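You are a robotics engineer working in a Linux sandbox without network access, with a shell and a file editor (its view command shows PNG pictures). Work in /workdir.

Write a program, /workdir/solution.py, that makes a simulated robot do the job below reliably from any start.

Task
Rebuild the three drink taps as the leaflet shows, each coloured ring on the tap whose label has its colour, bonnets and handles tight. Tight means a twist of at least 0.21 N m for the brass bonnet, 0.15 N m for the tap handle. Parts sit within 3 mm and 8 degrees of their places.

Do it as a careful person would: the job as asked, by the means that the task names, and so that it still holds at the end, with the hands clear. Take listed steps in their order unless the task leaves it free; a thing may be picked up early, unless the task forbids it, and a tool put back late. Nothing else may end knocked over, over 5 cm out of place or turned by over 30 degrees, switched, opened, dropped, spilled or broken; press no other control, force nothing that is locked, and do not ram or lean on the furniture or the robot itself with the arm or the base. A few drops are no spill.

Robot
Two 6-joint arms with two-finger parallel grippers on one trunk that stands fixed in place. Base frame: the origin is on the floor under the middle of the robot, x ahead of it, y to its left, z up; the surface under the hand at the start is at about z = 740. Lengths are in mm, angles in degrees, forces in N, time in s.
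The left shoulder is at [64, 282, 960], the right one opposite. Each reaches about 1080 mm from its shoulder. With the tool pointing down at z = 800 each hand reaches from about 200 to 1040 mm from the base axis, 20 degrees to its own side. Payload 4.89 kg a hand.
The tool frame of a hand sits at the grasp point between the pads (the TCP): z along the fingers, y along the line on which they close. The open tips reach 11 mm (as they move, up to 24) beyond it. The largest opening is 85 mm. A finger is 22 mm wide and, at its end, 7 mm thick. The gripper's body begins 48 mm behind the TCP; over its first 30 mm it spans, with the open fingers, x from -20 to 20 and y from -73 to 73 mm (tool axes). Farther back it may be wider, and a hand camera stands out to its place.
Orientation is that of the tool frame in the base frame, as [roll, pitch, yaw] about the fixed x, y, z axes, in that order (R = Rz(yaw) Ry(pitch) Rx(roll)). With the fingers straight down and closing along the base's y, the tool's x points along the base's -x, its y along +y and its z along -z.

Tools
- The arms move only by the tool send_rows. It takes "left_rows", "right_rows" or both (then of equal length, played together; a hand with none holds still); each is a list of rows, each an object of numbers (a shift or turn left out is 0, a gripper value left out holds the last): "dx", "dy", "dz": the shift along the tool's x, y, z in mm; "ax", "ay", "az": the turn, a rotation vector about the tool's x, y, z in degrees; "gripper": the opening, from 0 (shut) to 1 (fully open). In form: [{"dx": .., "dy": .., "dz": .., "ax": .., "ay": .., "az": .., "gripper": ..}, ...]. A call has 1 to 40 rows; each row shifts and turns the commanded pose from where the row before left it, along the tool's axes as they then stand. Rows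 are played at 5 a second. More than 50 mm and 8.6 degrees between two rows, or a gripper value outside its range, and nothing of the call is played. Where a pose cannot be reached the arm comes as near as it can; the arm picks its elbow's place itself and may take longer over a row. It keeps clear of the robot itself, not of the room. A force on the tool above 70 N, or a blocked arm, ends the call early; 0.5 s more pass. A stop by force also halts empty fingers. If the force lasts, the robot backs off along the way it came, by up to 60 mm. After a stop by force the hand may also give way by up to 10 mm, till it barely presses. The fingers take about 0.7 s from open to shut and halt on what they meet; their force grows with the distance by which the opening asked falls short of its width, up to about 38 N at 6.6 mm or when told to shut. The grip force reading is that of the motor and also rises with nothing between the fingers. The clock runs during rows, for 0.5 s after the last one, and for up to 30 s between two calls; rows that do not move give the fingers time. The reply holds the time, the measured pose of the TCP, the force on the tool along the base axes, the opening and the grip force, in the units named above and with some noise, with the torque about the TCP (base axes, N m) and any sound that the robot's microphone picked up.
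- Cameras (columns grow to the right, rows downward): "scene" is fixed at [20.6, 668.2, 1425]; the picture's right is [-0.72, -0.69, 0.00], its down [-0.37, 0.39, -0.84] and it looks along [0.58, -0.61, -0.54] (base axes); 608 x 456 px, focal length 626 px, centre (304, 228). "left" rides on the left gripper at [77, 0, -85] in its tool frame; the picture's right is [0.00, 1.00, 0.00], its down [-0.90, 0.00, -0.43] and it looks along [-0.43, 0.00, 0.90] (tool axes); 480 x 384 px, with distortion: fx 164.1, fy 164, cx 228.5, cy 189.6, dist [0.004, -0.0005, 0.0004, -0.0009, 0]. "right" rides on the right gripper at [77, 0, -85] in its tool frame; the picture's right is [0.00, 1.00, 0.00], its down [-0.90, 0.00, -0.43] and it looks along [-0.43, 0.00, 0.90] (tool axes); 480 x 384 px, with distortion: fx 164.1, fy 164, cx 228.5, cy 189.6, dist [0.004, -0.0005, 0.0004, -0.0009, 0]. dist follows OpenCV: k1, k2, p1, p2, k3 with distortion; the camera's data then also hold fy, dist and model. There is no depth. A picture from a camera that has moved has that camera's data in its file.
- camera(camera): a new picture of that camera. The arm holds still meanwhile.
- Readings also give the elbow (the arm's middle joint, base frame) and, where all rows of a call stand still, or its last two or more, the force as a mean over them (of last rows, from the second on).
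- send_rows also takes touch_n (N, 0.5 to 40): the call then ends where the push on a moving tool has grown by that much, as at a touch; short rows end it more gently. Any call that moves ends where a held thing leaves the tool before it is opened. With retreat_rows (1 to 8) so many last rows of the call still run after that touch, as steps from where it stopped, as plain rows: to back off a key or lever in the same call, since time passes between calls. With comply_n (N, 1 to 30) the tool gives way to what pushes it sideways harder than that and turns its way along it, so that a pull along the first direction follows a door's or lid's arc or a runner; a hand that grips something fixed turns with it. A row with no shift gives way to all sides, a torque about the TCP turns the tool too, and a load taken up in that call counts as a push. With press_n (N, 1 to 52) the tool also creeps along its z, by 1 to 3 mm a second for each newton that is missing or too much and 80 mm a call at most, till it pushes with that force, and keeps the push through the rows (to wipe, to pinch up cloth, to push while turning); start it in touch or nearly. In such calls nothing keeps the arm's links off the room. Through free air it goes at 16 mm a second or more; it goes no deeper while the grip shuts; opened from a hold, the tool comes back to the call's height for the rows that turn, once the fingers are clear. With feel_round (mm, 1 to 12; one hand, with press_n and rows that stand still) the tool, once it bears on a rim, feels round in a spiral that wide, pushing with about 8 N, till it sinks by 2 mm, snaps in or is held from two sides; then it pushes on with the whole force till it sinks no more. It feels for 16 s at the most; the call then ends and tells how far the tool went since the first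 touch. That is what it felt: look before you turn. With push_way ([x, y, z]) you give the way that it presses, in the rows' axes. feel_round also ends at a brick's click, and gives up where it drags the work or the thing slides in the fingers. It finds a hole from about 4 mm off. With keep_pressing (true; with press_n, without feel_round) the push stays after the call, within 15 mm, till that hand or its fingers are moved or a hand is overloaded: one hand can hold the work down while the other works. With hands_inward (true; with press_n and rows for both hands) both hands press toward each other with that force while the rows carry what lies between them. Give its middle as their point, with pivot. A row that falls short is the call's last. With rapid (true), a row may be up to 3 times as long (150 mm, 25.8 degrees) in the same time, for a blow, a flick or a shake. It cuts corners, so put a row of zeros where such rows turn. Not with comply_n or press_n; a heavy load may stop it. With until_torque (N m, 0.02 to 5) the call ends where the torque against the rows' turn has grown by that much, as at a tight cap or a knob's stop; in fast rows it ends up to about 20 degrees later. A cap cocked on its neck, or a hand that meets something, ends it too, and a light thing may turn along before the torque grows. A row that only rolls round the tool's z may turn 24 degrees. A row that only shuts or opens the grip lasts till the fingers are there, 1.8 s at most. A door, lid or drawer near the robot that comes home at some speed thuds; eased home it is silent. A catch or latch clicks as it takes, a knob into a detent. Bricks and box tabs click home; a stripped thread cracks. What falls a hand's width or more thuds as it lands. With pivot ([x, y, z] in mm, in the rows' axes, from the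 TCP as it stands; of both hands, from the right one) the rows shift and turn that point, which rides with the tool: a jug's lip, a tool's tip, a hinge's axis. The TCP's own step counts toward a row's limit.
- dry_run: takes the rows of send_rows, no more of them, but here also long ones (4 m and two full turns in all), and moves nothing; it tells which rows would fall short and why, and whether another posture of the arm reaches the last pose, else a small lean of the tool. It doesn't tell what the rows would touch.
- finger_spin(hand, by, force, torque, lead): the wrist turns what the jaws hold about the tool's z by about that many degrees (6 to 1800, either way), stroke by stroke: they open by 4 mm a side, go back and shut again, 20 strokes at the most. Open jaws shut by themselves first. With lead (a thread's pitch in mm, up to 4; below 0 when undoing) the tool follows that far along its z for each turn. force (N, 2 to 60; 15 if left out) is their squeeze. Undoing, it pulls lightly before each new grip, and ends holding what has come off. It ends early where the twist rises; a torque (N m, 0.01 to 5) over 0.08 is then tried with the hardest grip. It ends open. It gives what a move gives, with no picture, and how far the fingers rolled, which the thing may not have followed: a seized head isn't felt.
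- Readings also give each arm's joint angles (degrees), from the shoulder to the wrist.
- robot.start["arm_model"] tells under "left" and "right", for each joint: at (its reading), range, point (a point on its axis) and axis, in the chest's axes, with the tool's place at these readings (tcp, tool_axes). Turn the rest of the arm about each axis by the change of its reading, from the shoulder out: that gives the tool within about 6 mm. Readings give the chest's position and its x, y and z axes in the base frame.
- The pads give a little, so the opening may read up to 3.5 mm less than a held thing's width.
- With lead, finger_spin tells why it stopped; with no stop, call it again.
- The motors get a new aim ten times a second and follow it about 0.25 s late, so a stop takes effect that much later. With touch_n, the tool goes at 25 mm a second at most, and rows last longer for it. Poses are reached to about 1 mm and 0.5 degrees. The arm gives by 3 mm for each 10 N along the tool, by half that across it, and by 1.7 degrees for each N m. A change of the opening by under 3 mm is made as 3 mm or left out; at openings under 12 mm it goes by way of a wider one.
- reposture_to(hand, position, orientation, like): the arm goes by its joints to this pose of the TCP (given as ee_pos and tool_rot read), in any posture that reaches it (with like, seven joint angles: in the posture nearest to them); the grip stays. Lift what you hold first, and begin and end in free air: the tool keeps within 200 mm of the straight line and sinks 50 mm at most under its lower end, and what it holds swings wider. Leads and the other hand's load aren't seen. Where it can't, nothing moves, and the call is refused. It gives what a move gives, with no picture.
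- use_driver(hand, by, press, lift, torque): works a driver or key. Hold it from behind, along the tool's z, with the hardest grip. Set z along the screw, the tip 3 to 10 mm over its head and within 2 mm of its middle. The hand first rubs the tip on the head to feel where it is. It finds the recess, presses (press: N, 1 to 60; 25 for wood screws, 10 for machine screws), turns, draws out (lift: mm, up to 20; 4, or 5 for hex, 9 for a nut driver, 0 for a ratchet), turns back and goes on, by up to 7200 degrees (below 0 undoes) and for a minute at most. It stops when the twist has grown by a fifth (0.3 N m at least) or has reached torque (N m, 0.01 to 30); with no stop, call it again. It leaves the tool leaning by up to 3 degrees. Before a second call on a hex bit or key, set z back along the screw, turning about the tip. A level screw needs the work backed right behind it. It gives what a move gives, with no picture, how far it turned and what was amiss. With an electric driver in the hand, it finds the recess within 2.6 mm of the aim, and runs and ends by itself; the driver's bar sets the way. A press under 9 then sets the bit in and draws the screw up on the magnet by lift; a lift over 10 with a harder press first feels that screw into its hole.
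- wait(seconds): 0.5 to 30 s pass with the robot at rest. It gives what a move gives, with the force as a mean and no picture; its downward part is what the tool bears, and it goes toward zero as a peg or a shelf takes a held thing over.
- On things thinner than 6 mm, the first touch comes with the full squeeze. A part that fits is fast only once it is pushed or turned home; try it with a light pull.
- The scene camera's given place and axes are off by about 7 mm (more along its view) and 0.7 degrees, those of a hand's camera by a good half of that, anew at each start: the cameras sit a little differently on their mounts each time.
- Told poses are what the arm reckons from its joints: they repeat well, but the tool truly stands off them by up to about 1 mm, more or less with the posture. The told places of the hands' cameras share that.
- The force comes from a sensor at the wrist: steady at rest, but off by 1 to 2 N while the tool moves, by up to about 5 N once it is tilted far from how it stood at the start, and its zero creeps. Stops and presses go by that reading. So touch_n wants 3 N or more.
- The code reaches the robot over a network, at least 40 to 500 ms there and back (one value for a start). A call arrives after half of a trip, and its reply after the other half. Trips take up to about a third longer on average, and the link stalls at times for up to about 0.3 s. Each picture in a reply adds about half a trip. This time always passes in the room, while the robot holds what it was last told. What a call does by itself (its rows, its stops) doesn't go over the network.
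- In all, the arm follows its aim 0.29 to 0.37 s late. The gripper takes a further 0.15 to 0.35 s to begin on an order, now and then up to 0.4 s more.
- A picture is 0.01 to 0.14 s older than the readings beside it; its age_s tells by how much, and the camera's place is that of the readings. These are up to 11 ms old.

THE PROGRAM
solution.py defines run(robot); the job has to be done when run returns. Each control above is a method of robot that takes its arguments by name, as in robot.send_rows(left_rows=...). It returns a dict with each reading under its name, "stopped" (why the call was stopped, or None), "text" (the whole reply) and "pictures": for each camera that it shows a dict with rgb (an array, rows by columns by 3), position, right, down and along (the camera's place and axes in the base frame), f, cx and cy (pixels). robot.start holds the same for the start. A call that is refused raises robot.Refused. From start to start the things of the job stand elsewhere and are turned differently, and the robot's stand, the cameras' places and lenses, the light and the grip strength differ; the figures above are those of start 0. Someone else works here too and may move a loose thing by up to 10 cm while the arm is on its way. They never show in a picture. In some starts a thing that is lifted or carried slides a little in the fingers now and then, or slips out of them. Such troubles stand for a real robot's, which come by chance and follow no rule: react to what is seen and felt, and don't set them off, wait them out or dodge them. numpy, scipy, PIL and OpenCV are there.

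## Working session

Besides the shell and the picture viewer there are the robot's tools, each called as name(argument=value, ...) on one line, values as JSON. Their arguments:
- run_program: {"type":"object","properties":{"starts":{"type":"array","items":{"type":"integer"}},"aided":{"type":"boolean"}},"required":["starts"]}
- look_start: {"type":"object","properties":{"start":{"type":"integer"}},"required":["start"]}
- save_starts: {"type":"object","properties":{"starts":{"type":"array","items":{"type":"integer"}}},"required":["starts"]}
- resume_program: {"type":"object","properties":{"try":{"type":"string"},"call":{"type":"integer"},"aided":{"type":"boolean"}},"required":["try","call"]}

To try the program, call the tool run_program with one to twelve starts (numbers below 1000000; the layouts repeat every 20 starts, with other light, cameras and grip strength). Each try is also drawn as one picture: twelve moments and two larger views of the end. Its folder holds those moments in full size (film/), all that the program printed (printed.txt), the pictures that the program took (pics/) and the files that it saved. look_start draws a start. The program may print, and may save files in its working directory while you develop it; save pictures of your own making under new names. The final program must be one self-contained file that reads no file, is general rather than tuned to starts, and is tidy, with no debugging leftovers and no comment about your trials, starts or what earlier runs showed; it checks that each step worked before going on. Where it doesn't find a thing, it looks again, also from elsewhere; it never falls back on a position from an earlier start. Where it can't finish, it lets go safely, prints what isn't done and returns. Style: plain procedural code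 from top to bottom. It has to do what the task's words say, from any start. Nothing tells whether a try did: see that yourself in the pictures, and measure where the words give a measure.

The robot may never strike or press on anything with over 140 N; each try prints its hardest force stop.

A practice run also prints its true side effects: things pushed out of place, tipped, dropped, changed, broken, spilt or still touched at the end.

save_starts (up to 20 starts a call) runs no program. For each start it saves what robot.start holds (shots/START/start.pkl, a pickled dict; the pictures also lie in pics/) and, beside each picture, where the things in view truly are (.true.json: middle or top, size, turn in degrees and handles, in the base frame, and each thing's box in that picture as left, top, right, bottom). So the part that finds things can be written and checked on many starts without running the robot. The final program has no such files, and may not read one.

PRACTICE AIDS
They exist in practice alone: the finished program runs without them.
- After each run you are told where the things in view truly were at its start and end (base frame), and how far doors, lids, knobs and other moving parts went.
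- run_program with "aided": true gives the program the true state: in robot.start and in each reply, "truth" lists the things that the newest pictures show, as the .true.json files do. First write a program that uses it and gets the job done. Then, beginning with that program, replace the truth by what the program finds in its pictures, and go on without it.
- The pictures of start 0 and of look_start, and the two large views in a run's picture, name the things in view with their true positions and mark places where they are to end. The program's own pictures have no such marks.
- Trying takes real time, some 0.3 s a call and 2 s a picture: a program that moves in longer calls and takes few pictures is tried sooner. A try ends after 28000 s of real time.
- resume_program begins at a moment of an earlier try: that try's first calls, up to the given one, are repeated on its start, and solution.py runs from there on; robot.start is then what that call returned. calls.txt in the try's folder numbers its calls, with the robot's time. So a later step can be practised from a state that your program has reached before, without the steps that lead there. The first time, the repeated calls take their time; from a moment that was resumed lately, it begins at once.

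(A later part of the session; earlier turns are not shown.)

```bash
cd /workdir && cat src/a_motion.py src/b_camera.py
```

```text
"""Rebuilds the three drink taps in the leaflet's order: levers, bushes, bonnets, coloured rings, handles.

Everything is found with the hand cameras. The left hand assembles; the right hand brings over far parts.
Lengths are in mm and angles in degrees. The pose of a thing on the table is (x, y, yaw).
"""
import itertools

import cv2
import numpy as np
from scipy.optimize import least_squares
from scipy.sparse.csgraph import dijkstra
from scipy.spatial.transform import Rotation as Rot

# The robot.
CAMERA_AT = np.array([76.87, 0.0, -85.0])
CAMERA_AXES = np.array([[0, -0.9028, -0.43], [1, 0, 0], [0, -0.43, 0.9028]])
WRIST_LIMIT, REACH = 170.0, 860.0
PARK = {'left': (420, 520, 1100), 'right': (300, -690, 1100)}

# The table: its height, the middle and half size of the mapped part, and the views (x, y, yaw) that cover it.
TABLE = 740.0
AREA, MAP_STEP = ((680.0, 50.0), (440.0, 620.0)), 5.0
PARTS_LEFT_LIMIT, NEAR_EDGE = 500.0, 330.0
VIEWS = {'left': ((520, 320, 0), (760, 320, 0), (780, 60, 0), (690, -140, -25), (490, -250, -20), (520, 30, 0)),
         'right': ((520, -330, 0), (760, -330, 0), (800, -100, 15))}
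VIEW_Z, SIGHT = 1030.0, 620.0

# The tap head, the rack and the leaflet, each in its own frame, and the boxes that the hand keeps clear of.
TAP_X = (-90.0, 0.0, 90.0)
NECK_Z, NECK_RADII = 852.0, (11.05, 6.8)
LABEL_Y, LABEL_Z, LABEL_HALF = -47.1, 752.2, (36.9, 11.9)
ROUND_HEAD = [(x, y, TABLE) for x in (-230, *TAP_X, 230) for y in (-140, 185)]
RACK_Z, RACK_HALF = 762.0, (55.0, 85.0)
RACK_X, RACK_Y = {'lever': 30.0, 'handle': -30.0}, (-60.0, 0.0, 60.0)
LEAFLET_HALF, LEAFLET_LEAN = 210.0, 0.6
BLOCKS = (('head', (-146, -62, 730), (146, 101, 753)), ('head', (-146, 38, 730), (146, 101, 847)),
          ('head', (-106, -52, 730), (106, 40, 815)), ('head', (-107, -17, 730), (107, 40, 895)),
          ('rack', (-56, -86, 730), (56, 86, 763)), ('rack', (24, -66, 730), (36, 66, 810)),
          ('rack', (-46, -76, 730), (-14, 76, 858)), ('leaflet', (0, -225, 730), (200, 225, 1010)))

# The loose parts: height and radius, their tones against wood, and how well they have to match in a picture.
SHAPES, HOLE_RADIUS = {'bush': (8.0, 10.5), 'ring': (14.0, 12.0), 'bonnet': (21.0, 15.4)}, 4.5
COLOURS = ('blue', 'red', 'yellow')
SHOWS_AS = {'bush': ('white',), 'bonnet': ('yellow', 'white'), 'ring': COLOURS}
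HUES = {'red': (0.98, -0.03, -0.2), 'blue': (-0.62, -0.74, -0.26), 'yellow': (-0.2, 0.95, 0.25), 'white': (-0.58, -0.68, 0.45)}
TONE_WEIGHT = np.array([2.0, 1.2, 1.0])
GOOD_MATCH, PLAIN_FACE = 0.6, {'bush': 0.04, 'ring': 0.04, 'bonnet': 0.28}

# For each kind: its width in the jaws, the opening for it, and the TCP's height when taking it, when carrying it,
# over the tap and when it has gone down as far as it goes without turning.
HOLD = {'lever': dict(width=7.9, opening=30, take=812, carry=945, hover=940, seat=895),
        'bush': dict(width=20.8, opening=40, take=765, carry=945, hover=924, seat=877.5),
        'bonnet': dict(width=30.4, opening=47, take=766, carry=945, hover=924, seat=876.4),
        'ring': dict(width=24.0, opening=42, take=766, carry=945, hover=925, seat=890.4),
        'handle': dict(width=28.3, opening=48, take=848, carry=1010, hover=985, seat=967),
        'lying_lever': dict(opening=26, take=765, carry=945),
        'lying_handle': dict(opening=44, take=765, carry=945)}
LOW_CARRY = 34.0
# How far short of its seat a part may stop; a lever stops earlier while its tongue stands across the slot.
SLACK, LEVER_SLACK = 3.5, 16.0
# The TCP's height when the shut jaws touch the top of a lever that is home.
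LEVER_TOP = 916.0
# Where the right hand likes to turn a fallen part over, and its lean before and after.
TIP_AT, TIP_FROM, TIP_TO = (500.0, -280.0), -12.0, 68.0
# How far the hand leans and stands back from a part that lies against something.
LEAN_BACK, SET_BACK = -20.0, 12.0
# A lever and a handle on their sides, measured from their middles toward their tops: half their length, the height and
# slope of their axis, where to grip them (place, width), where the left hand takes them over, and their stretches
# (middle, half length, radius).
LYING = {'lever': dict(half=32, axis=6.5, slope=-4, grips=((-14, 12.8), (14, 7.9)), top=35,
                       profile=((-26, 6, 4), (-14, 4, 6), (0, 8, 4), (14, 5, 4), (26, 6, 3.3))),
         'handle': dict(half=46, axis=10.5, slope=3, grips=((-37, 20.0), (30, 28.3)), top=33.5,
                        profile=((-37, 9, 10), (-18, 10, 9), (4, 12, 11.5), (30, 14, 14)))}
HAND_OVER_AT = (480.0, 50.0, 1100.0)
# For each thread: the TCP's height for turning it, its least length in degrees, and the twists (N m) that are
# safely tight and that are aimed for.
THREAD = {'bonnet': dict(hold=871, turn=720, enough=0.27, firm=0.38),
          'handle': dict(hold=962, turn=1080, enough=0.24, firm=0.32)}

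io = {}     # the robot and its latest reply
arms = {}   # for each hand: its commanded pose, its camera's mount and what it holds
world = {}  # what has been found and done so far


# Moving the arms

def turn_z(angle):
    return Rot.from_euler('z', angle, degrees=True)


def turn_y(angle):
    return Rot.from_euler('y', angle, degrees=True)


def direction(angle):
    return turn_z(angle).apply((1, 0, 0))[:2]


def wrap(angle):
    return (angle + 180.0) % 360.0 - 180.0


def tool_rotation(yaw, lean=None):
    lean = Rot.identity() if lean is None else lean
    return turn_z(yaw) * lean * turn_y(180)


def heading(hand, p):
    """Azimuth of the arm's plane when the tool hangs straight down at p."""
    d = np.asarray(p[:2]) - arms[hand]['base']
    return np.degrees(np.arctan2(d[1], d[0]) + np.arcsin(np.clip(arms[hand]['aside'] / np.hypot(*d), -1, 1)))


def measured(hand):
    reply = io['reply']
    return np.array(reply[hand + '_ee_pos'], float), Rot.from_euler('xyz', reply[hand + '_tool_rot'], degrees=True)


def set_belief(hand, p, rotation):
    """Notes the commanded pose, with its yaw counted as the wrist joint stands."""
    joints = io['reply'][hand + '_joint angles']
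    near = (joints[6] - joints[0]) * (1 if hand == 'left' else -1)
    flat = rotation * turn_y(180)
    z, w = flat.as_quat()[2:]
    yaw = near + wrap(np.degrees(2 * np.arctan2(z, w)) - near)
    arms[hand].update(p=np.array(p, float), yaw=yaw, lean=turn_z(-yaw) * flat)


def begin(robot):
    """Sets up the records. In world, 'parts' are the loose parts, 'blanks' the spots that proved empty, 'fallen' the kinds
    that may lie wrongly, 'lost_at' where a part last slipped out, 'safe' the height clear of everything, and 'lever' and
    'handle' count those fitted."""
    io.update(robot=robot, reply=robot.start)
    world.clear()
    world.update(parts=[], blanks=[], fallen=set(), lost_at=np.zeros(2), safe=935, lever=0, handle=0, zero=0.0, working='right')
    for hand in ('left', 'right'):
        model = robot.start['arm_model'][hand]
        base = np.array(model['point'][0][:2])
        aside = -np.dot(np.array(model['tcp'][:2]) - base, model['axis'][1][:2])
        arms[hand] = dict(base=base, aside=aside, mount=np.zeros(6), offsets=[], held=None)
        set_belief(hand, *measured(hand))


def send(hand, rows, **options):
    for i in range(0, len(rows), 40):
        io['reply'] = io['robot'].send_rows(**{hand + '_rows': rows[i:i + 40]}, **options)
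        if io['reply']['stopped']:
            break
    return io['reply']


def reading(hand, name):
    return io['reply'][hand + '_' + name]


def move(hand, p, yaw=None, lean=None, opening=None, step=45.0, settle=False, **options):
    """Straight move of the TCP; returns why it was stopped, or None."""
    arm = arms[hand]
    p = np.array(p, float)
    lean = Rot.identity() if lean is None else lean
    yaw = arm['yaw'] if yaw is None else yaw
    middle = heading(hand, p)
    if abs(yaw - middle) > WRIST_LIMIT + 3:
        yaw = middle + np.clip(wrap(yaw - middle), -WRIST_LIMIT, WRIST_LIMIT)
    tip = (arm['lean'].inv() * lean).as_rotvec()
    angle = abs(yaw - arm['yaw']) + np.degrees(np.linalg.norm(tip))
    count = max(1, int(np.ceil(np.linalg.norm(p - arm['p']) / step)), int(np.ceil(angle / (8 if options else 18))))
    if angle / count > 8:
        options['rapid'] = True
    rows, before = [], tool_rotation(arm['yaw'], arm['lean'])
    for k in range(1, count + 1):
        now = tool_rotation(arm['yaw'] + (yaw - arm['yaw']) * k / count, arm['lean'] * Rot.from_rotvec(tip * k / count))
        values = np.r_[before.inv().apply((p - arm['p']) / count), (before.inv() * now).as_rotvec(degrees=True)]
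        rows.append(dict(zip(('dx', 'dy', 'dz', 'ax', 'ay', 'az'), map(float, values))))
        before = now
    if opening is not None:
        rows[0]['gripper'] = opening / 85.0
    stopped = send(hand, rows + [{}] * (3 if settle else 0), **options)['stopped']
    q, rotation = measured(hand)
    aim = tool_rotation(yaw, lean)
    if stopped and 'line' in stopped:
        along = (p - arm['p']) / np.linalg.norm(p - arm['p'])
        set_belief(hand, arm['p'] + along * np.dot(q - arm['p'], along), aim)
    elif stopped or np.linalg.norm(q - p) > 12:
        set_belief(hand, q, rotation)
    elif settle:
        set_belief(hand, p + 0.6 * (q - p), aim * Rot.from_rotvec(0.6 * (aim.inv() * rotation).as_rotvec()))
    else:
        set_belief(hand, p, aim)
    return stopped


def grip(hand, opening):
    send(hand, [{'gripper': opening / 85.0}])
    return reading(hand, 'width')


# Pictures and geometry

def picture(hand):
    """A picture of the hand's camera, its place given in the frame of the TCP readings.

    'tone' holds each pixel's redness, yellowness and lightness against the table's wood;
    'clear' marks the pixels that the fingers do not cover."""
    arm = arms[hand]
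    shot = io['robot'].camera(camera=hand)['pictures'][hand]
    axes = np.array([shot['right'], shot['down'], shot['along']]).T
    tcp = shot['position'] - axes @ CAMERA_AXES.T @ CAMERA_AT
    arm['offsets'].append(tcp - measured(hand)[0])
    offset = np.median(arm['offsets'], axis=0)
    smooth = cv2.GaussianBlur(shot['rgb'].astype(np.float32), (0, 0), 0.6)
    red, green, blue = np.moveaxis(smooth + 6, 2, 0)
    wooden = (green > 0.5 * red) & (green < 0.82 * red) & (blue < 0.75 * green) & (red > 70)
    if wooden.sum() > 8000 or 'wood' not in arm:
        arm['wood'] = np.median(smooth[wooden], axis=0)
    red, green, blue = np.moveaxis(np.log((smooth + 6) / (arm['wood'] + 6)), 2, 0)
    clear = np.zeros(red.shape, np.float32)
    clear[4:int(shot['cy']) + 14, 4:-4] = 1
    return dict(shot, hand=hand, axes=axes, position=shot['position'] - offset, tcp=tcp - offset, tool=axes @ CAMERA_AXES.T,
                smooth=smooth, light=arm['wood'][0], clear=clear,
                tone=np.dstack([red - green, (red + green) / 2 - blue, (red + green) / 2]).astype(np.float32))


def camera_pose(shot, mount=None):
    mount = arms[shot['hand']]['mount'] if mount is None else mount
    return shot['position'] + shot['axes'] @ mount[3:], shot['axes'] @ Rot.from_rotvec(mount[:3], degrees=True).as_matrix()


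def project(shot, points, mount=None):
    centre, axes = camera_pose(shot, mount)
    d = (np.asarray(points, float) - centre) @ axes
    depth = np.maximum(d[..., 2], 1.0)
    x, y = np.clip(d[..., 0] / depth, -3, 3), np.clip(d[..., 1] / depth, -3, 3)
    k1, k2, p1, p2, k3 = shot['dist']
    r = x * x + y * y
    s = 1 + r * (k1 + r * (k2 + r * k3))
    return np.stack([shot['cx'] + shot['f'] * (x * s + 2 * p1 * x * y + p2 * (r + 2 * x * x)),
                     shot['cy'] + shot['fy'] * (y * s + p1 * (r + 2 * y * y) + 2 * p2 * x * y)], -1)


def sample(image, uv):
    flat = np.asarray(uv, np.float32).reshape(len(uv), -1, 2)
    values = cv2.remap(image, flat[..., 0], flat[..., 1], cv2.INTER_LINEAR)
    return values.reshape(np.shape(uv)[:-1] + image.shape[2:])


def place(pose, points):
    """Points given in the frame (x, y, yaw) of a thing on the table, in the base frame."""
    c, s = np.cos(np.radians(pose[2])), np.sin(np.radians(pose[2]))
    return np.asarray(points, float) @ np.array([[c, s, 0], [-s, c, 0], [0, 0, 1]]) + [pose[0], pose[1], 0]


def local(pose, points):
    return place((0, 0, -pose[2]), np.asarray(points, float) - [pose[0], pose[1], 0])


def grid(centre, half, step, z):
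    x, y = (c + np.arange(-h, h + step / 2, step) for c, h in zip(centre, np.broadcast_to(half, 2)))
    return np.stack(np.broadcast_arrays(x[None, :], y[:, None], z), -1)


def circle(centre, radius, count=24):
    """Points of a level circle, each with its direction along the line."""
    a = np.arange(count) * 2 * np.pi / count
    out = np.c_[np.cos(a), np.sin(a), 0 * a]
    return np.stack([np.asarray(centre, float) + radius * out, np.c_[-out[:, 1], out[:, 0], 0 * a]], 1)


def rectangle(centre, half, spacing=7.0):
    points = []
    for along, side in itertools.product((0, 1), (-1, 1)):
        for s in np.arange(-half[along] + 4, half[along] - 3.9, spacing):
            points.append([np.array(centre, float) + np.eye(3)[along] * s + np.eye(3)[1 - along] * side * half[1 - along],
                           np.eye(3)[along]])
    return np.array(points)


def find_edges(shot, points, ahead, reach, mount=None):
    """Looks across an outline for the nearest strong edge; gives its pixels, the normals and which were found."""
    uv = project(shot, points, mount)
    along = project(shot, ahead, mount) - uv
    along /= np.linalg.norm(along, axis=1)[:, None] + 1e-9
    normal = np.c_[-along[:, 1], along[:, 0]]
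    t = np.arange(-reach - 1, reach + 1.01, 0.25)
    line = uv[:, None] + t[None, :, None] * normal[:, None]
    profile = sum(sample(shot['smooth'], line + k * along[:, None]) for k in (-0.7, 0, 0.7)) / 3
    slope, t = np.linalg.norm(profile[:, 4:] - profile[:, :-4], axis=2), t[2:-2]
    peak = np.zeros(slope.shape, bool)
    peak[:, 2:-2] = (slope[:, 2:-2] >= slope[:, 1:-3]) & (slope[:, 2:-2] >= slope[:, 3:-1])
    best = np.clip((slope * peak * np.exp(-0.5 * (t / (0.9 * reach)) ** 2)).argmax(1), 2, len(t) - 3)
    index = np.arange(len(best))
    before, top, after = (slope[index, best + k] for k in (-2, 0, 2))
    shift = t[best] + 0.5 * np.clip(0.5 * (before - after) / np.minimum(before - 2 * top + after, -1e-6), -1, 1)
    clear = sample(shot['clear'], uv) > 0.99
    return uv + shift[:, None] * normal, normal, clear & peak[index, best] & (top > 0.06 * shot['light']), clear
```

```bash
cd /workdir && cat src/c_find.py src/d_look.py
```

```text
# Finding things in pictures

def ramp(value, low, high):
    return np.clip((value - low) / (high - low), 0, 1)


def looks(tone, what):
    """How much a tone looks like a material or colour, from 0 to 1."""
    red, yellow, light = np.moveaxis(tone, -1, 0)
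    if what == 'wood':
        return ramp(abs(red + 0.03), 0.2, 0.13) * ramp(abs(yellow + 0.08), 0.4, 0.28) * ramp(light, -0.9, -0.7)
    if what == 'red':
        return ramp(red, 0.08, 0.22)
    if what == 'blue':
        return ramp(red, -0.36, -0.44) * ramp(yellow, -0.75, -0.9)
    if what == 'yellow':
        return ramp(yellow, 0.12, 0.3) * ramp(red, 0.03, -0.02)
    grey = ramp(red, -0.15, -0.22) * ramp(yellow, -0.35, -0.5)
    return grey * (ramp(light, -0.15, -0.3) if what == 'dark' else ramp(light, -0.25, -0.05))


def layers(shots, z, *materials):
    """For each picture, a map of the table at height z: where the materials show, and where it sees at all."""
    spots = grid(*AREA, MAP_STEP, z)
    found, seen = [], []
    for shot in shots:
        uv = project(shot, spots)
        seen.append(sample(shot['clear'], uv))
        found.append(sum(sample(looks(shot['tone'], what), uv) for what in materials) * seen[-1])
    return np.array(found), np.array(seen)


def usual(shots, z, *materials):
    found, seen = layers(shots, z, *materials)
    return found.sum(0) / np.maximum(seen.sum(0), 1)


def best_pose(patches, yaws, spots=None):
    """The pose at which rectangles (map, centres, half size) of a thing's own frame cover the most of their maps."""
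    spots = grid(*AREA, MAP_STEP, 0) if spots is None else spots
    step = spots[0, 1, 0] - spots[0, 0, 0]
    size = max(np.hypot(*(np.abs(centres).max(0) + half)) for _, centres, half in patches)
    around = grid((0, 0), np.ceil(size / step) * step, step, 0)
    best = (-np.inf, None)
    for yaw in yaws:
        own, score = local((0, 0, yaw), around)[..., :2], 0
        for layer, centres, half in patches:
            kernel = sum(ramp(abs(own - centre) - half, step / 2, -step / 2).prod(-1) for centre in centres)
            score = score + cv2.filter2D(layer.astype(np.float32), -1, kernel / kernel.sum(), borderType=cv2.BORDER_CONSTANT)
        if score.max() > best[0]:
            best = (score.max(), np.r_[spots.reshape(-1, 3)[score.argmax(), :2], yaw])
    return best


def rough_head(shots):
    labels, wood = usual(shots, LABEL_Z, *COLOURS), layers(shots, TABLE, 'wood')[0].max(0)
    steel = usual(shots, LABEL_Z, 'dark', 'white')
    score, pose = best_pose([(2 * labels, [(x, LABEL_Y) for x in TAP_X], LABEL_HALF),
                             (0.4 * wood, [(0, LABEL_Y - 30)], (140, 10)), (0.4 * steel, [(0, 0)], (140, 30))], range(0, 360, 3))
    return pose if score > 1.0 else None


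def rough_rack(shots):
    dark, wood = usual(shots, RACK_Z, 'dark'), layers(shots, TABLE, 'wood')[0].max(0)
    x, y = RACK_HALF
    score, pose = best_pose([(2 * dark, [(0, 0)], RACK_HALF), (0.5 * wood, [(-x - 20, 0), (x + 20, 0)], (12, y)),
                             (0.5 * wood, [(0, -y - 20), (0, y + 20)], (x, 12))], range(0, 180, 4))
    return pose if score > 2.2 else None


def rough_leaflet(shots):
    """Middle of the leaflet's lower edge; its x axis points to the back."""
    wood = layers(shots, TABLE, 'wood')[0].max(0)
    paper = usual(shots, TABLE, 'white') * (1 - wood)
    score, pose = best_pose([(paper, [(15, 0)], (15, LEAFLET_HALF)), (wood, [(-15, 0)], (15, LEAFLET_HALF)),
                             (0.5 * wood, [(15, -LEAFLET_HALF - 30), (15, LEAFLET_HALF + 30)], (15, 30))], range(-30, 31, 2))
    return pose if score > 1.5 else None


def fit_outline(shots, pose, outline, reaches, calibrate=(), within=0.6):
    """Lays an outline on the pictures' edges. Gives its pose, the share of it that fits and the camera's mount,
    of which the entries named in calibrate are fitted along."""
    mount, calibrate = arms[shots[0]['hand']]['mount'].copy(), list(calibrate)
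    values = np.r_[pose, mount[calibrate]]
    for reach in reaches:
        points, ahead = place(values, outline[:, 0]), place(values, outline[:, 0] + 0.1 * outline[:, 1])
        edges = [find_edges(shot, points, ahead, reach, mount) for shot in shots]
        if sum(found.sum() for _, _, found, _ in edges) < 8:
            return np.array(pose, float), 0.0, mount
        start = values

        def misses(v):
            mount[calibrate] = v[3:]
            spots = place(v, outline[:, 0])
            return np.concatenate([((project(shot, spots, mount) - uv) * normal).sum(1)[found]
                                   for shot, (uv, normal, found, _) in zip(shots, edges)] + [0.01 * (v - start)])

        values = least_squares(misses, start, loss='cauchy', f_scale=0.15 * reach, xtol=1e-5).x
    close = (abs(misses(values)[:-len(values)]) < within).sum()
    return values[:3], close / max(sum(clear.sum() for _, _, _, clear in edges), 1), mount


def head_outline(necks):
    lines = [rectangle((x, LABEL_Y, LABEL_Z), LABEL_HALF) for x in TAP_X]
    return np.concatenate(lines + [circle((x, 0, NECK_Z), r) for x in TAP_X for r in NECK_RADII if necks])


def clearance(points):
    """Distance of each point from the head, the rack and the leaflet; below zero inside them."""
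    points = np.asarray(points, float)
    room = np.full(points.shape[:-1], np.inf)
    for name, low, high in BLOCKS:
        if name in world:
            spots = local(world[name], points)
            if name == 'leaflet':
                spots[..., 0] = 0.8 * (spots[..., 0] - LEAFLET_LEAN * (spots[..., 2] - TABLE))
            beyond = np.maximum(np.array(low) - spots, spots - np.array(high))
            room = np.minimum(room, np.linalg.norm(np.maximum(beyond, 0), axis=-1) + np.minimum(beyond.max(-1), 0))
    return room


def in_sight(shot, point, margin):
    centre = camera_pose(shot)[0]
    rim = project(shot, circle(point, 16, 8)[:, 0])
    return sample(shot['clear'], rim).min() > 0.99 and clearance(np.linspace(point, centre, 60)).min() > margin


def colour_of(tone):
    return max(HUES, key=lambda name: np.dot(tone * TONE_WEIGHT, HUES[name]))


def kind_of(shape, colour):
    return colour + ' ring' if shape == 'ring' else shape


def part_match(shot, near, shape, span):
    """Best place within span for a round top with a hole: its score, its middle and the top's tone."""
    height, radius = SHAPES[shape]
    spots = grid(near[:2], span, span / 9, near[2] + height).reshape(-1, 1, 3)
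    hole, inner, outer, beyond = (sample(shot['tone'], project(shot, spots + circle((0, 0, 0), r, 16)[:, 0]))
                                  for r in (2, 7, radius - 2.2, radius + 2.5))
    top = (inner + outer).mean(1) / 2
    rim = np.minimum(np.linalg.norm((outer - beyond) * TONE_WEIGHT, axis=2), 0.6).mean(1)
    mottle = np.linalg.norm((np.concatenate([inner, outer], 1) - top[:, None]) * TONE_WEIGHT, axis=2).mean(1)
    score = rim + 0.5 * np.minimum(top[:, 2] - hole[..., 2].mean(1), 0.8) - mottle
    best = score.argmax()
    return score[best], spots[best, 0], top[best]


def locate(shot, near, shape, span):
    middle = part_match(shot, near, shape, span)[1]
    return part_match(shot, (*middle[:2], near[2]), shape, span / 8)


def stands_out(shot, spot):
    """Whether a spot has a part's colour, or else wood all round it."""
    own = sample(shot['tone'], project(shot, grid(spot[:2], 8, 2, spot[2])))
    around = sample(shot['tone'], project(shot, circle(spot, 32)[:, 0]))
    return max(looks(own, colour).mean() for colour in COLOURS) > 0.25 or looks(around, 'wood').mean() > 0.8


def find_parts(shot):
    """The bushes, bonnets and rings that stand on the table in a picture; any other distinct spot is a stray."""
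    eye = camera_pose(shot)[0]
    spots = grid(*AREA, 2.5, TABLE + 9)
    uv = project(shot, spots)
    tone = sample(shot['tone'], uv)
    ground = (cv2.medianBlur(np.clip(tone * 80 + 128, 0, 255).astype(np.uint8), 31) - 128.0) / 80
    odd = cv2.GaussianBlur(np.linalg.norm((tone - ground) * TONE_WEIGHT, axis=2), (0, 0), 2.5)
    peaks = (odd == cv2.dilate(odd, np.ones((11, 11)))) & (odd > 0.25) & (looks(ground, 'wood') > 0.2)
    peaks &= (sample(shot['clear'], uv) > 0.99) & (np.linalg.norm(spots - eye, axis=2) < SIGHT)
    parts = []
    for spot, below, strength in zip(spots[peaks], ground[peaks], odd[peaks]):
        if clearance(spot) < 3:
            continue
        fits = []
        for shape in SHAPES:
            score, middle, top = locate(shot, (*spot[:2], TABLE), shape, 18)
            colour = colour_of(top - below)
            if colour in SHOWS_AS[shape] and in_sight(shot, middle, 0):
                fits.append(dict(kind=kind_of(shape, colour), at=middle[:2], score=score, range=np.linalg.norm(middle - eye)))
        best = max(fits, key=lambda fit: fit['score'], default=None)
        if best and best['score'] > 0.4:
            parts.append(best)
        elif strength > 0.4 and in_sight(shot, spot, 5) and stands_out(shot, spot):
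            parts.append(dict(kind='stray', at=spot[:2], score=0.05, range=np.linalg.norm(spot - eye)))
    parts.sort(key=lambda part: -part['score'])
    return [part for i, part in enumerate(parts) if all(np.hypot(*(part['at'] - other['at'])) > 20 for other in parts[:i])]


def exact_middle(shot, shape, near, foot=TABLE):
    height, radius = SHAPES[shape]
    outline = np.concatenate([circle((0, 0, foot + height), r) for r in (HOLE_RADIUS, radius)])
    pose, share, _ = fit_outline([shot], (*near, 0), outline, (1.5, 1.2))
    return pose[:2], share


def plan_view(shot, near):
    """What a picture from right above shows at a spot: the part's kind, its middle and, if it lies on its side,
    the direction of its axis. None if no part is there."""
    spots = grid(near, 45, 1.0, TABLE + 15)
    tone = sample(shot['tone'], project(shot, spots))
    table = clearance(spots) > 2
    tint = tone - np.median(tone[table], axis=0)
    glare = (tint[..., :2] < 0).all(2)
    odd = (np.linalg.norm((tint * TONE_WEIGHT)[..., :2], axis=2) > np.where(glare, 0.5, 0.33)) & table
    odd = cv2.morphologyEx(odd.astype(np.uint8), cv2.MORPH_OPEN, np.ones((3, 3)))
    found = []
    for contour in cv2.findContours(odd, cv2.RETR_EXTERNAL, cv2.CHAIN_APPROX_SIMPLE)[0]:
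        inside = cv2.fillConvexPoly(np.zeros_like(odd), cv2.convexHull(contour), 1) > 0
        middle = spots[inside][:, :2].mean(0)
        if not 120 < inside.sum() < 1200 or np.hypot(*(middle - near)) > 25:
            continue
        colour = colour_of(np.median(tint[inside & (odd > 0)], axis=0))
        spread, axes = np.linalg.eigh(np.cov(spots[inside][:, :2].T))
        roundness = max(locate(shot, (*middle, TABLE), shape, 4)[0] for shape in SHAPES)
        lying = np.sqrt(spread[1] / spread[0]) > roundness + 0.76
        across = np.sqrt(12 * spread[1] if lying else 16 * spread[0])
        shape = 'bush' if colour == 'white' else 'bonnet' if colour == 'yellow' and across > 28 else 'ring'
        log('plan', colour, round(across, 1), round(np.sqrt(spread[1] / spread[0]), 2), round(roundness, 2), inside.sum())  #D
        found.append((kind_of(shape, colour), middle, np.degrees(np.arctan2(axes[1, 0], axes[0, 0])) if lying else None))
    return min(found, key=lambda part: np.hypot(*(part[1] - near)), default=None)


def right_way_up(shot, shape, near):
    """Seen from right above, a part's upper face is plain up to its hole; its lower face is countersunk or hollow."""
    height, radius = SHAPES[shape]
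    xy = exact_middle(shot, shape, locate(shot, (*near, TABLE), shape, 4)[1][:2])[0]
    light = shot['rgb'].sum(2, dtype=np.float32)
    hole, inside, face, *between = (sample(light, project(shot, circle((*xy, TABLE + height), r, 36)[:, 0]))
                                    for r in (3.0, HOLE_RADIUS - 0.9, 7.3, *np.arange(HOLE_RADIUS + 0.9, radius - 2.5, 0.6)))
    contrast = np.maximum(face - hole, 1)
    shade, blur = np.median((face - between) / contrast, axis=1).max(), np.median((inside - hole) / contrast)
    log('shade', shape, round(shade - 0.3 * blur, 3), round(shade, 2), round(blur, 2))  #D
    return shade - 0.3 * blur < PLAIN_FACE[shape]


def floor(points):
    """Height of the table, or of the rack on it, under each point."""
    return np.where((abs(local(world['rack'], points)[..., :2]) < RACK_HALF).all(-1), RACK_Z, TABLE)


def match_lying(shot, kind, near, span):
    """Best pose within span for a lever or a handle on its side, its x axis toward its top, and the score from 0 to 1."""
    rod = LYING[kind]
    spots = grid(near, span, span / 70, 0)
    spots[..., 2] = floor(spots) + rod['axis']
    uv = project(shot, spots)
    tone = sample(shot['tone'], uv)
    seen = sample(shot['clear'], uv) * (clearance(np.linspace(spots, camera_pose(shot)[0], 24)[:12]).min(0) > 0)
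    grey = seen * (looks(tone, 'white') + looks(tone, 'dark') * (spots[..., 2] < RACK_Z))
    bare = 0.5 * (seen - 1) - grey
    patches = [(bare, [(-rod['half'] - 3, 0), (rod['half'] + 3, 0)], (2.5, 4))]
    for x, half, radius in rod['profile']:
        patches += [(grey, [(x, 0)], (half, radius)), (bare, [(x, -radius - 2), (x, radius + 2)], (half, 2))]
    score, pose = best_pose(patches, np.arange(0, 360, span / 35), spots)
    return score / len(rod['profile']), pose


def fit_rack(shot, pose, reaches):
    """Fits the rack's outline against the table: of each side the lower edge where the camera sees that side."""
    outline = rectangle((0, 0, RACK_Z), RACK_HALF, 5.0)
    eye = local(pose, camera_pose(shot)[0])
    outward = outline[:, 1, [1, 0]] * np.sign(outline[:, 0, :2])
    outline[((eye[:2] - outline[:, 0, :2]) * outward).sum(1) > 0, 0, 2] = TABLE
    return fit_outline([shot], pose, outline, reaches, within=1.4)[:2]


def unmasked(shot):
    """The picture for a look between the fingers."""
    return dict(shot, clear=np.ones_like(shot['clear']))


def note_parts(shot):
    """Brings the list of loose parts up to date with a picture."""
    seen = [dict(part, votes={part['kind']: part['score']}) for part in find_parts(shot) if part['at'][1] < PARTS_LEFT_LIMIT
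            and (part['kind'] != 'stray' or all(np.hypot(*(part['at'] - at)) > 20 for at in world['blanks']))]
    kept = []
    eye = camera_pose(shot)[0]
    for old in world['parts']:
        spot = np.r_[old['at'], TABLE + 14]
        same = [part for part in seen if np.hypot(*(part['at'] - old['at'])) < 15]
        if same:
            votes = dict(old['votes'])
            votes[same[0]['kind']] = votes.get(same[0]['kind'], 0) + same[0]['score']
            same[0].update(old if old['range'] < same[0]['range'] - 100 else {}, votes=votes, kind=max(votes, key=votes.get))
        elif np.linalg.norm(spot - eye) > min(old['range'] + 50, 450) or not in_sight(shot, spot, 12):
            kept.append(old)
    world['parts'] = seen + kept


# Looking round

def tap_at(index):
    return place(world['head'], (TAP_X[index], 0, 0))[:2]


def wrist_yaw(hand, xy, *yaws):
    """Of equally good yaws the one that the wrist reaches with the least turning."""
    middle = heading(hand, xy)
    return min((middle + wrap(yaw - middle) for yaw in yaws),
               key=lambda yaw: (abs(yaw - middle) > WRIST_LIMIT, abs(yaw - arms[hand]['yaw'])))


def move_freely(hand, p, yaw, **options):
    """A move that must not meet anything. False if the held thing was lost on the way."""
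    stopped = move(hand, p, yaw, **options)
    if stopped: log('travel stopped', stopped, measured(hand)[0])  #D
    if stopped and 'left the' not in stopped:
        raise RuntimeError('the %s arm was stopped on its way (%s)' % (hand, stopped))
    return not stopped


def travel(hand, xy, z, yaw, height=0.0, opening=None):
    """Up to a safe height, across, and down to z, the other arm parked. False if the held thing was lost on the way."""
    if world['working'] != hand:
        park(world['working'])
        world['working'] = hand
    here = arms[hand]['p']
    height = max(height, world['safe'])
    legs = [((*here[:2], height), None, None)] if here[2] < height - 2 else []
    legs += [((*xy, max(height, z)), yaw, opening)] + ([((*xy, z), None, None)] if z < height else [])
    return all(move_freely(hand, p, leg_yaw, opening=leg_opening, settle=i == len(legs) - 1)
               for i, (p, leg_yaw, leg_opening) in enumerate(legs))


def park(hand):
    travel(hand, PARK[hand][:2], PARK[hand][2], -70 if hand == 'right' else 0, VIEW_Z)


def look(hand, xy, z, yaw):
    """A picture with the TCP as near to xy as the arm reaches."""
    out = np.array(xy, float) - arms[hand]['base']
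    xy = arms[hand]['base'] + out * min(1, REACH / np.hypot(*out))
    z = max(z, world['safe']) if clearance(np.r_[xy, z - 24]) < 60 else z
    travel(hand, xy, z, wrist_yaw(hand, xy, yaw), min(z, VIEW_Z))
    return picture(hand)


def calibrate(hand):
    """Fits a camera's mount and the head's pose to views from all sides. Gives the pose, or None, and the higher views."""
    arm, head = arms[hand], world['head']
    middle = heading(hand, head)
    yaws = sorted(middle + wrap(head[2] + 90 * k - middle) for k in range(4))
    high = [look(hand, tap_at(1), 960, yaw) for yaw in yaws]
    low = []
    for index, k in ((2, 3), (0, 3), (0, 2), (2, 1), (1, 0), (0, 1)):
        travel(hand, tap_at(index), 925, wrist_yaw(hand, tap_at(index), yaws[k]), opening=85)
        low.append(picture(hand))
    for x, y in itertools.product((0, -7, 7), repeat=2):
        pose = fit_outline(high, head + [x, y, 0], head_outline(False), (10, 8))[0]
        pose, _, arm['mount'] = fit_outline(high, pose, head_outline(False), (8, 6, 5, 4, 3), range(3, 6))
        pose, share, arm['mount'] = fit_outline(high + low, pose, head_outline(True), (3, 3, 2, 1.5, 1.5), range(6))
        log('missed fit' if share <= 0.57 else 'calibrated' if hand == 'left' else 'right calibrated', pose, share, arm['mount'])  #D
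        if share > 0.57:
            return pose, high
        arm['mount'] = np.zeros(6)
    return None, high


def read_labels(shots):
    """The labels' colours, tap by tap."""
    cover = {}
    for (index, x), colour, shot in itertools.product(enumerate(TAP_X), COLOURS, shots):
        uv = project(shot, place(world['head'], grid((x, LABEL_Y), LABEL_HALF, 2, LABEL_Z)))
        share = (looks(sample(shot['tone'], uv), colour) * sample(shot['clear'], uv)).mean()
        cover[index, colour] = cover.get((index, colour), 0) + share
    return max(itertools.permutations(COLOURS), key=lambda order: sum(cover[pair] for pair in enumerate(order)))


def note_fixtures(shots):
    found = dict(head=rough_head(shots), rack=rough_rack(shots), leaflet=rough_leaflet(shots))
    world.update({name: pose for name, pose in found.items() if pose is not None})
    log('rough', found)  #D


def survey():
    """Finds the head, the rack, the leaflet and the loose parts, and calibrates both hand cameras on the head."""
    shots = []
    for shift in (0, -60, 40):
        shots += [look('left', (x + shift, y + shift / 2), VIEW_Z, yaw + shift / 2) for x, y, yaw in VIEWS['left']]
        note_fixtures(shots)
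        head, close = calibrate('left') if 'head' in world and 'rack' in world else (None, None)
        if head is not None:
            break
    else:
        raise RuntimeError('the tap head and the rack were not both found')
    note_fixtures(shots)
    world.update(head=head, table=layers(shots, TABLE, 'wood')[0].max(0))
    world['labels'] = read_labels(close)
    for shot in shots:
        note_parts(shot)
    orient_rack(find_rack())
    log('parts', world['labels'], [], world['rack'], [(p['kind'], p['at'].round()) for p in world['parts']])  #D
    calibrate('right')


def head_in_place(shot, index, frontal):
    """Checks the head against a picture taken over a tap; a view of all the labels also follows a small shift."""
    fits = [fit_outline([shot], world['head'], head_outline(False), reaches) for reaches in ((1.5, 1.2), (4, 2, 1.5))]
    pose, share, _ = fits[int(fits[1][1] > fits[0][1] + 0.1)]
    shift = np.hypot(*(place(pose, (TAP_X[index], 0, 0))[:2] - tap_at(index)))
    log('head', index, round(share, 2), place(pose, (TAP_X[index], 0, 0))[:2] - tap_at(index))  #D
    if frontal and share > 0.7 and shift > 0.6:
        world['head'] = pose
        return True
    return share > 0.5 and shift < 2


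def find_head_again(height):
    for spread in (0, 90):
        head = world['head']
        shots = [look('left', head[:2] + spread * direction(yaw), height, yaw) for yaw in head[2] + np.array([30, 90, 150])]
        pose = rough_head(shots)
        if pose is not None:
            pose, share, _ = fit_outline(shots, pose, head_outline(False), (5, 4, 3, 2, 1.5))
            log('head again', pose, share)  #D
            if share > 0.45:
                world['head'] = pose
                return
    raise RuntimeError('the tap head was not found again')


def find_rack():
    """Measures the rack from right above it, and gives that picture."""
    for yaw in world['rack'][2] + np.array([180, 180, 120, 240, 90]):
        before = world['rack']
        shot = look('left', before[:2] + CAMERA_AT[0] * direction(yaw), 960, yaw)
        pose, share = fit_rack(shot, before, (4, 3, 2, 1.5))
        if share < 0.65:
            pose = rough_rack([shot])
            if pose is None:
                continue
            pose[2] = before[2] + wrap(2 * (pose[2] - before[2])) / 2
            pose, share = fit_rack(shot, pose, (5, 3, 2, 1.5))
        log('rack', pose, round(share, 2))  #D
        world['rack'] = pose
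        if share > 0.62 and np.hypot(*(pose - before)[:2]) < 25:
            return shot
    raise RuntimeError('the rack was not found again')


def orient_rack(shot):
    """Seen from above, the handles' dark tops stand out over the rack's edge on their side; the levers do not."""
    tops = [[(1.2 * RACK_X[kind], y, 850) for y in RACK_Y] for kind in ('lever', 'handle')]
    levers, handles = sample(shot['tone'], project(shot, place(world['rack'], tops)))[..., 2].mean(1)
    log('sides', round(levers - handles, 2))  #D
    world['rack'][2] += 180 if levers < handles else 0
```

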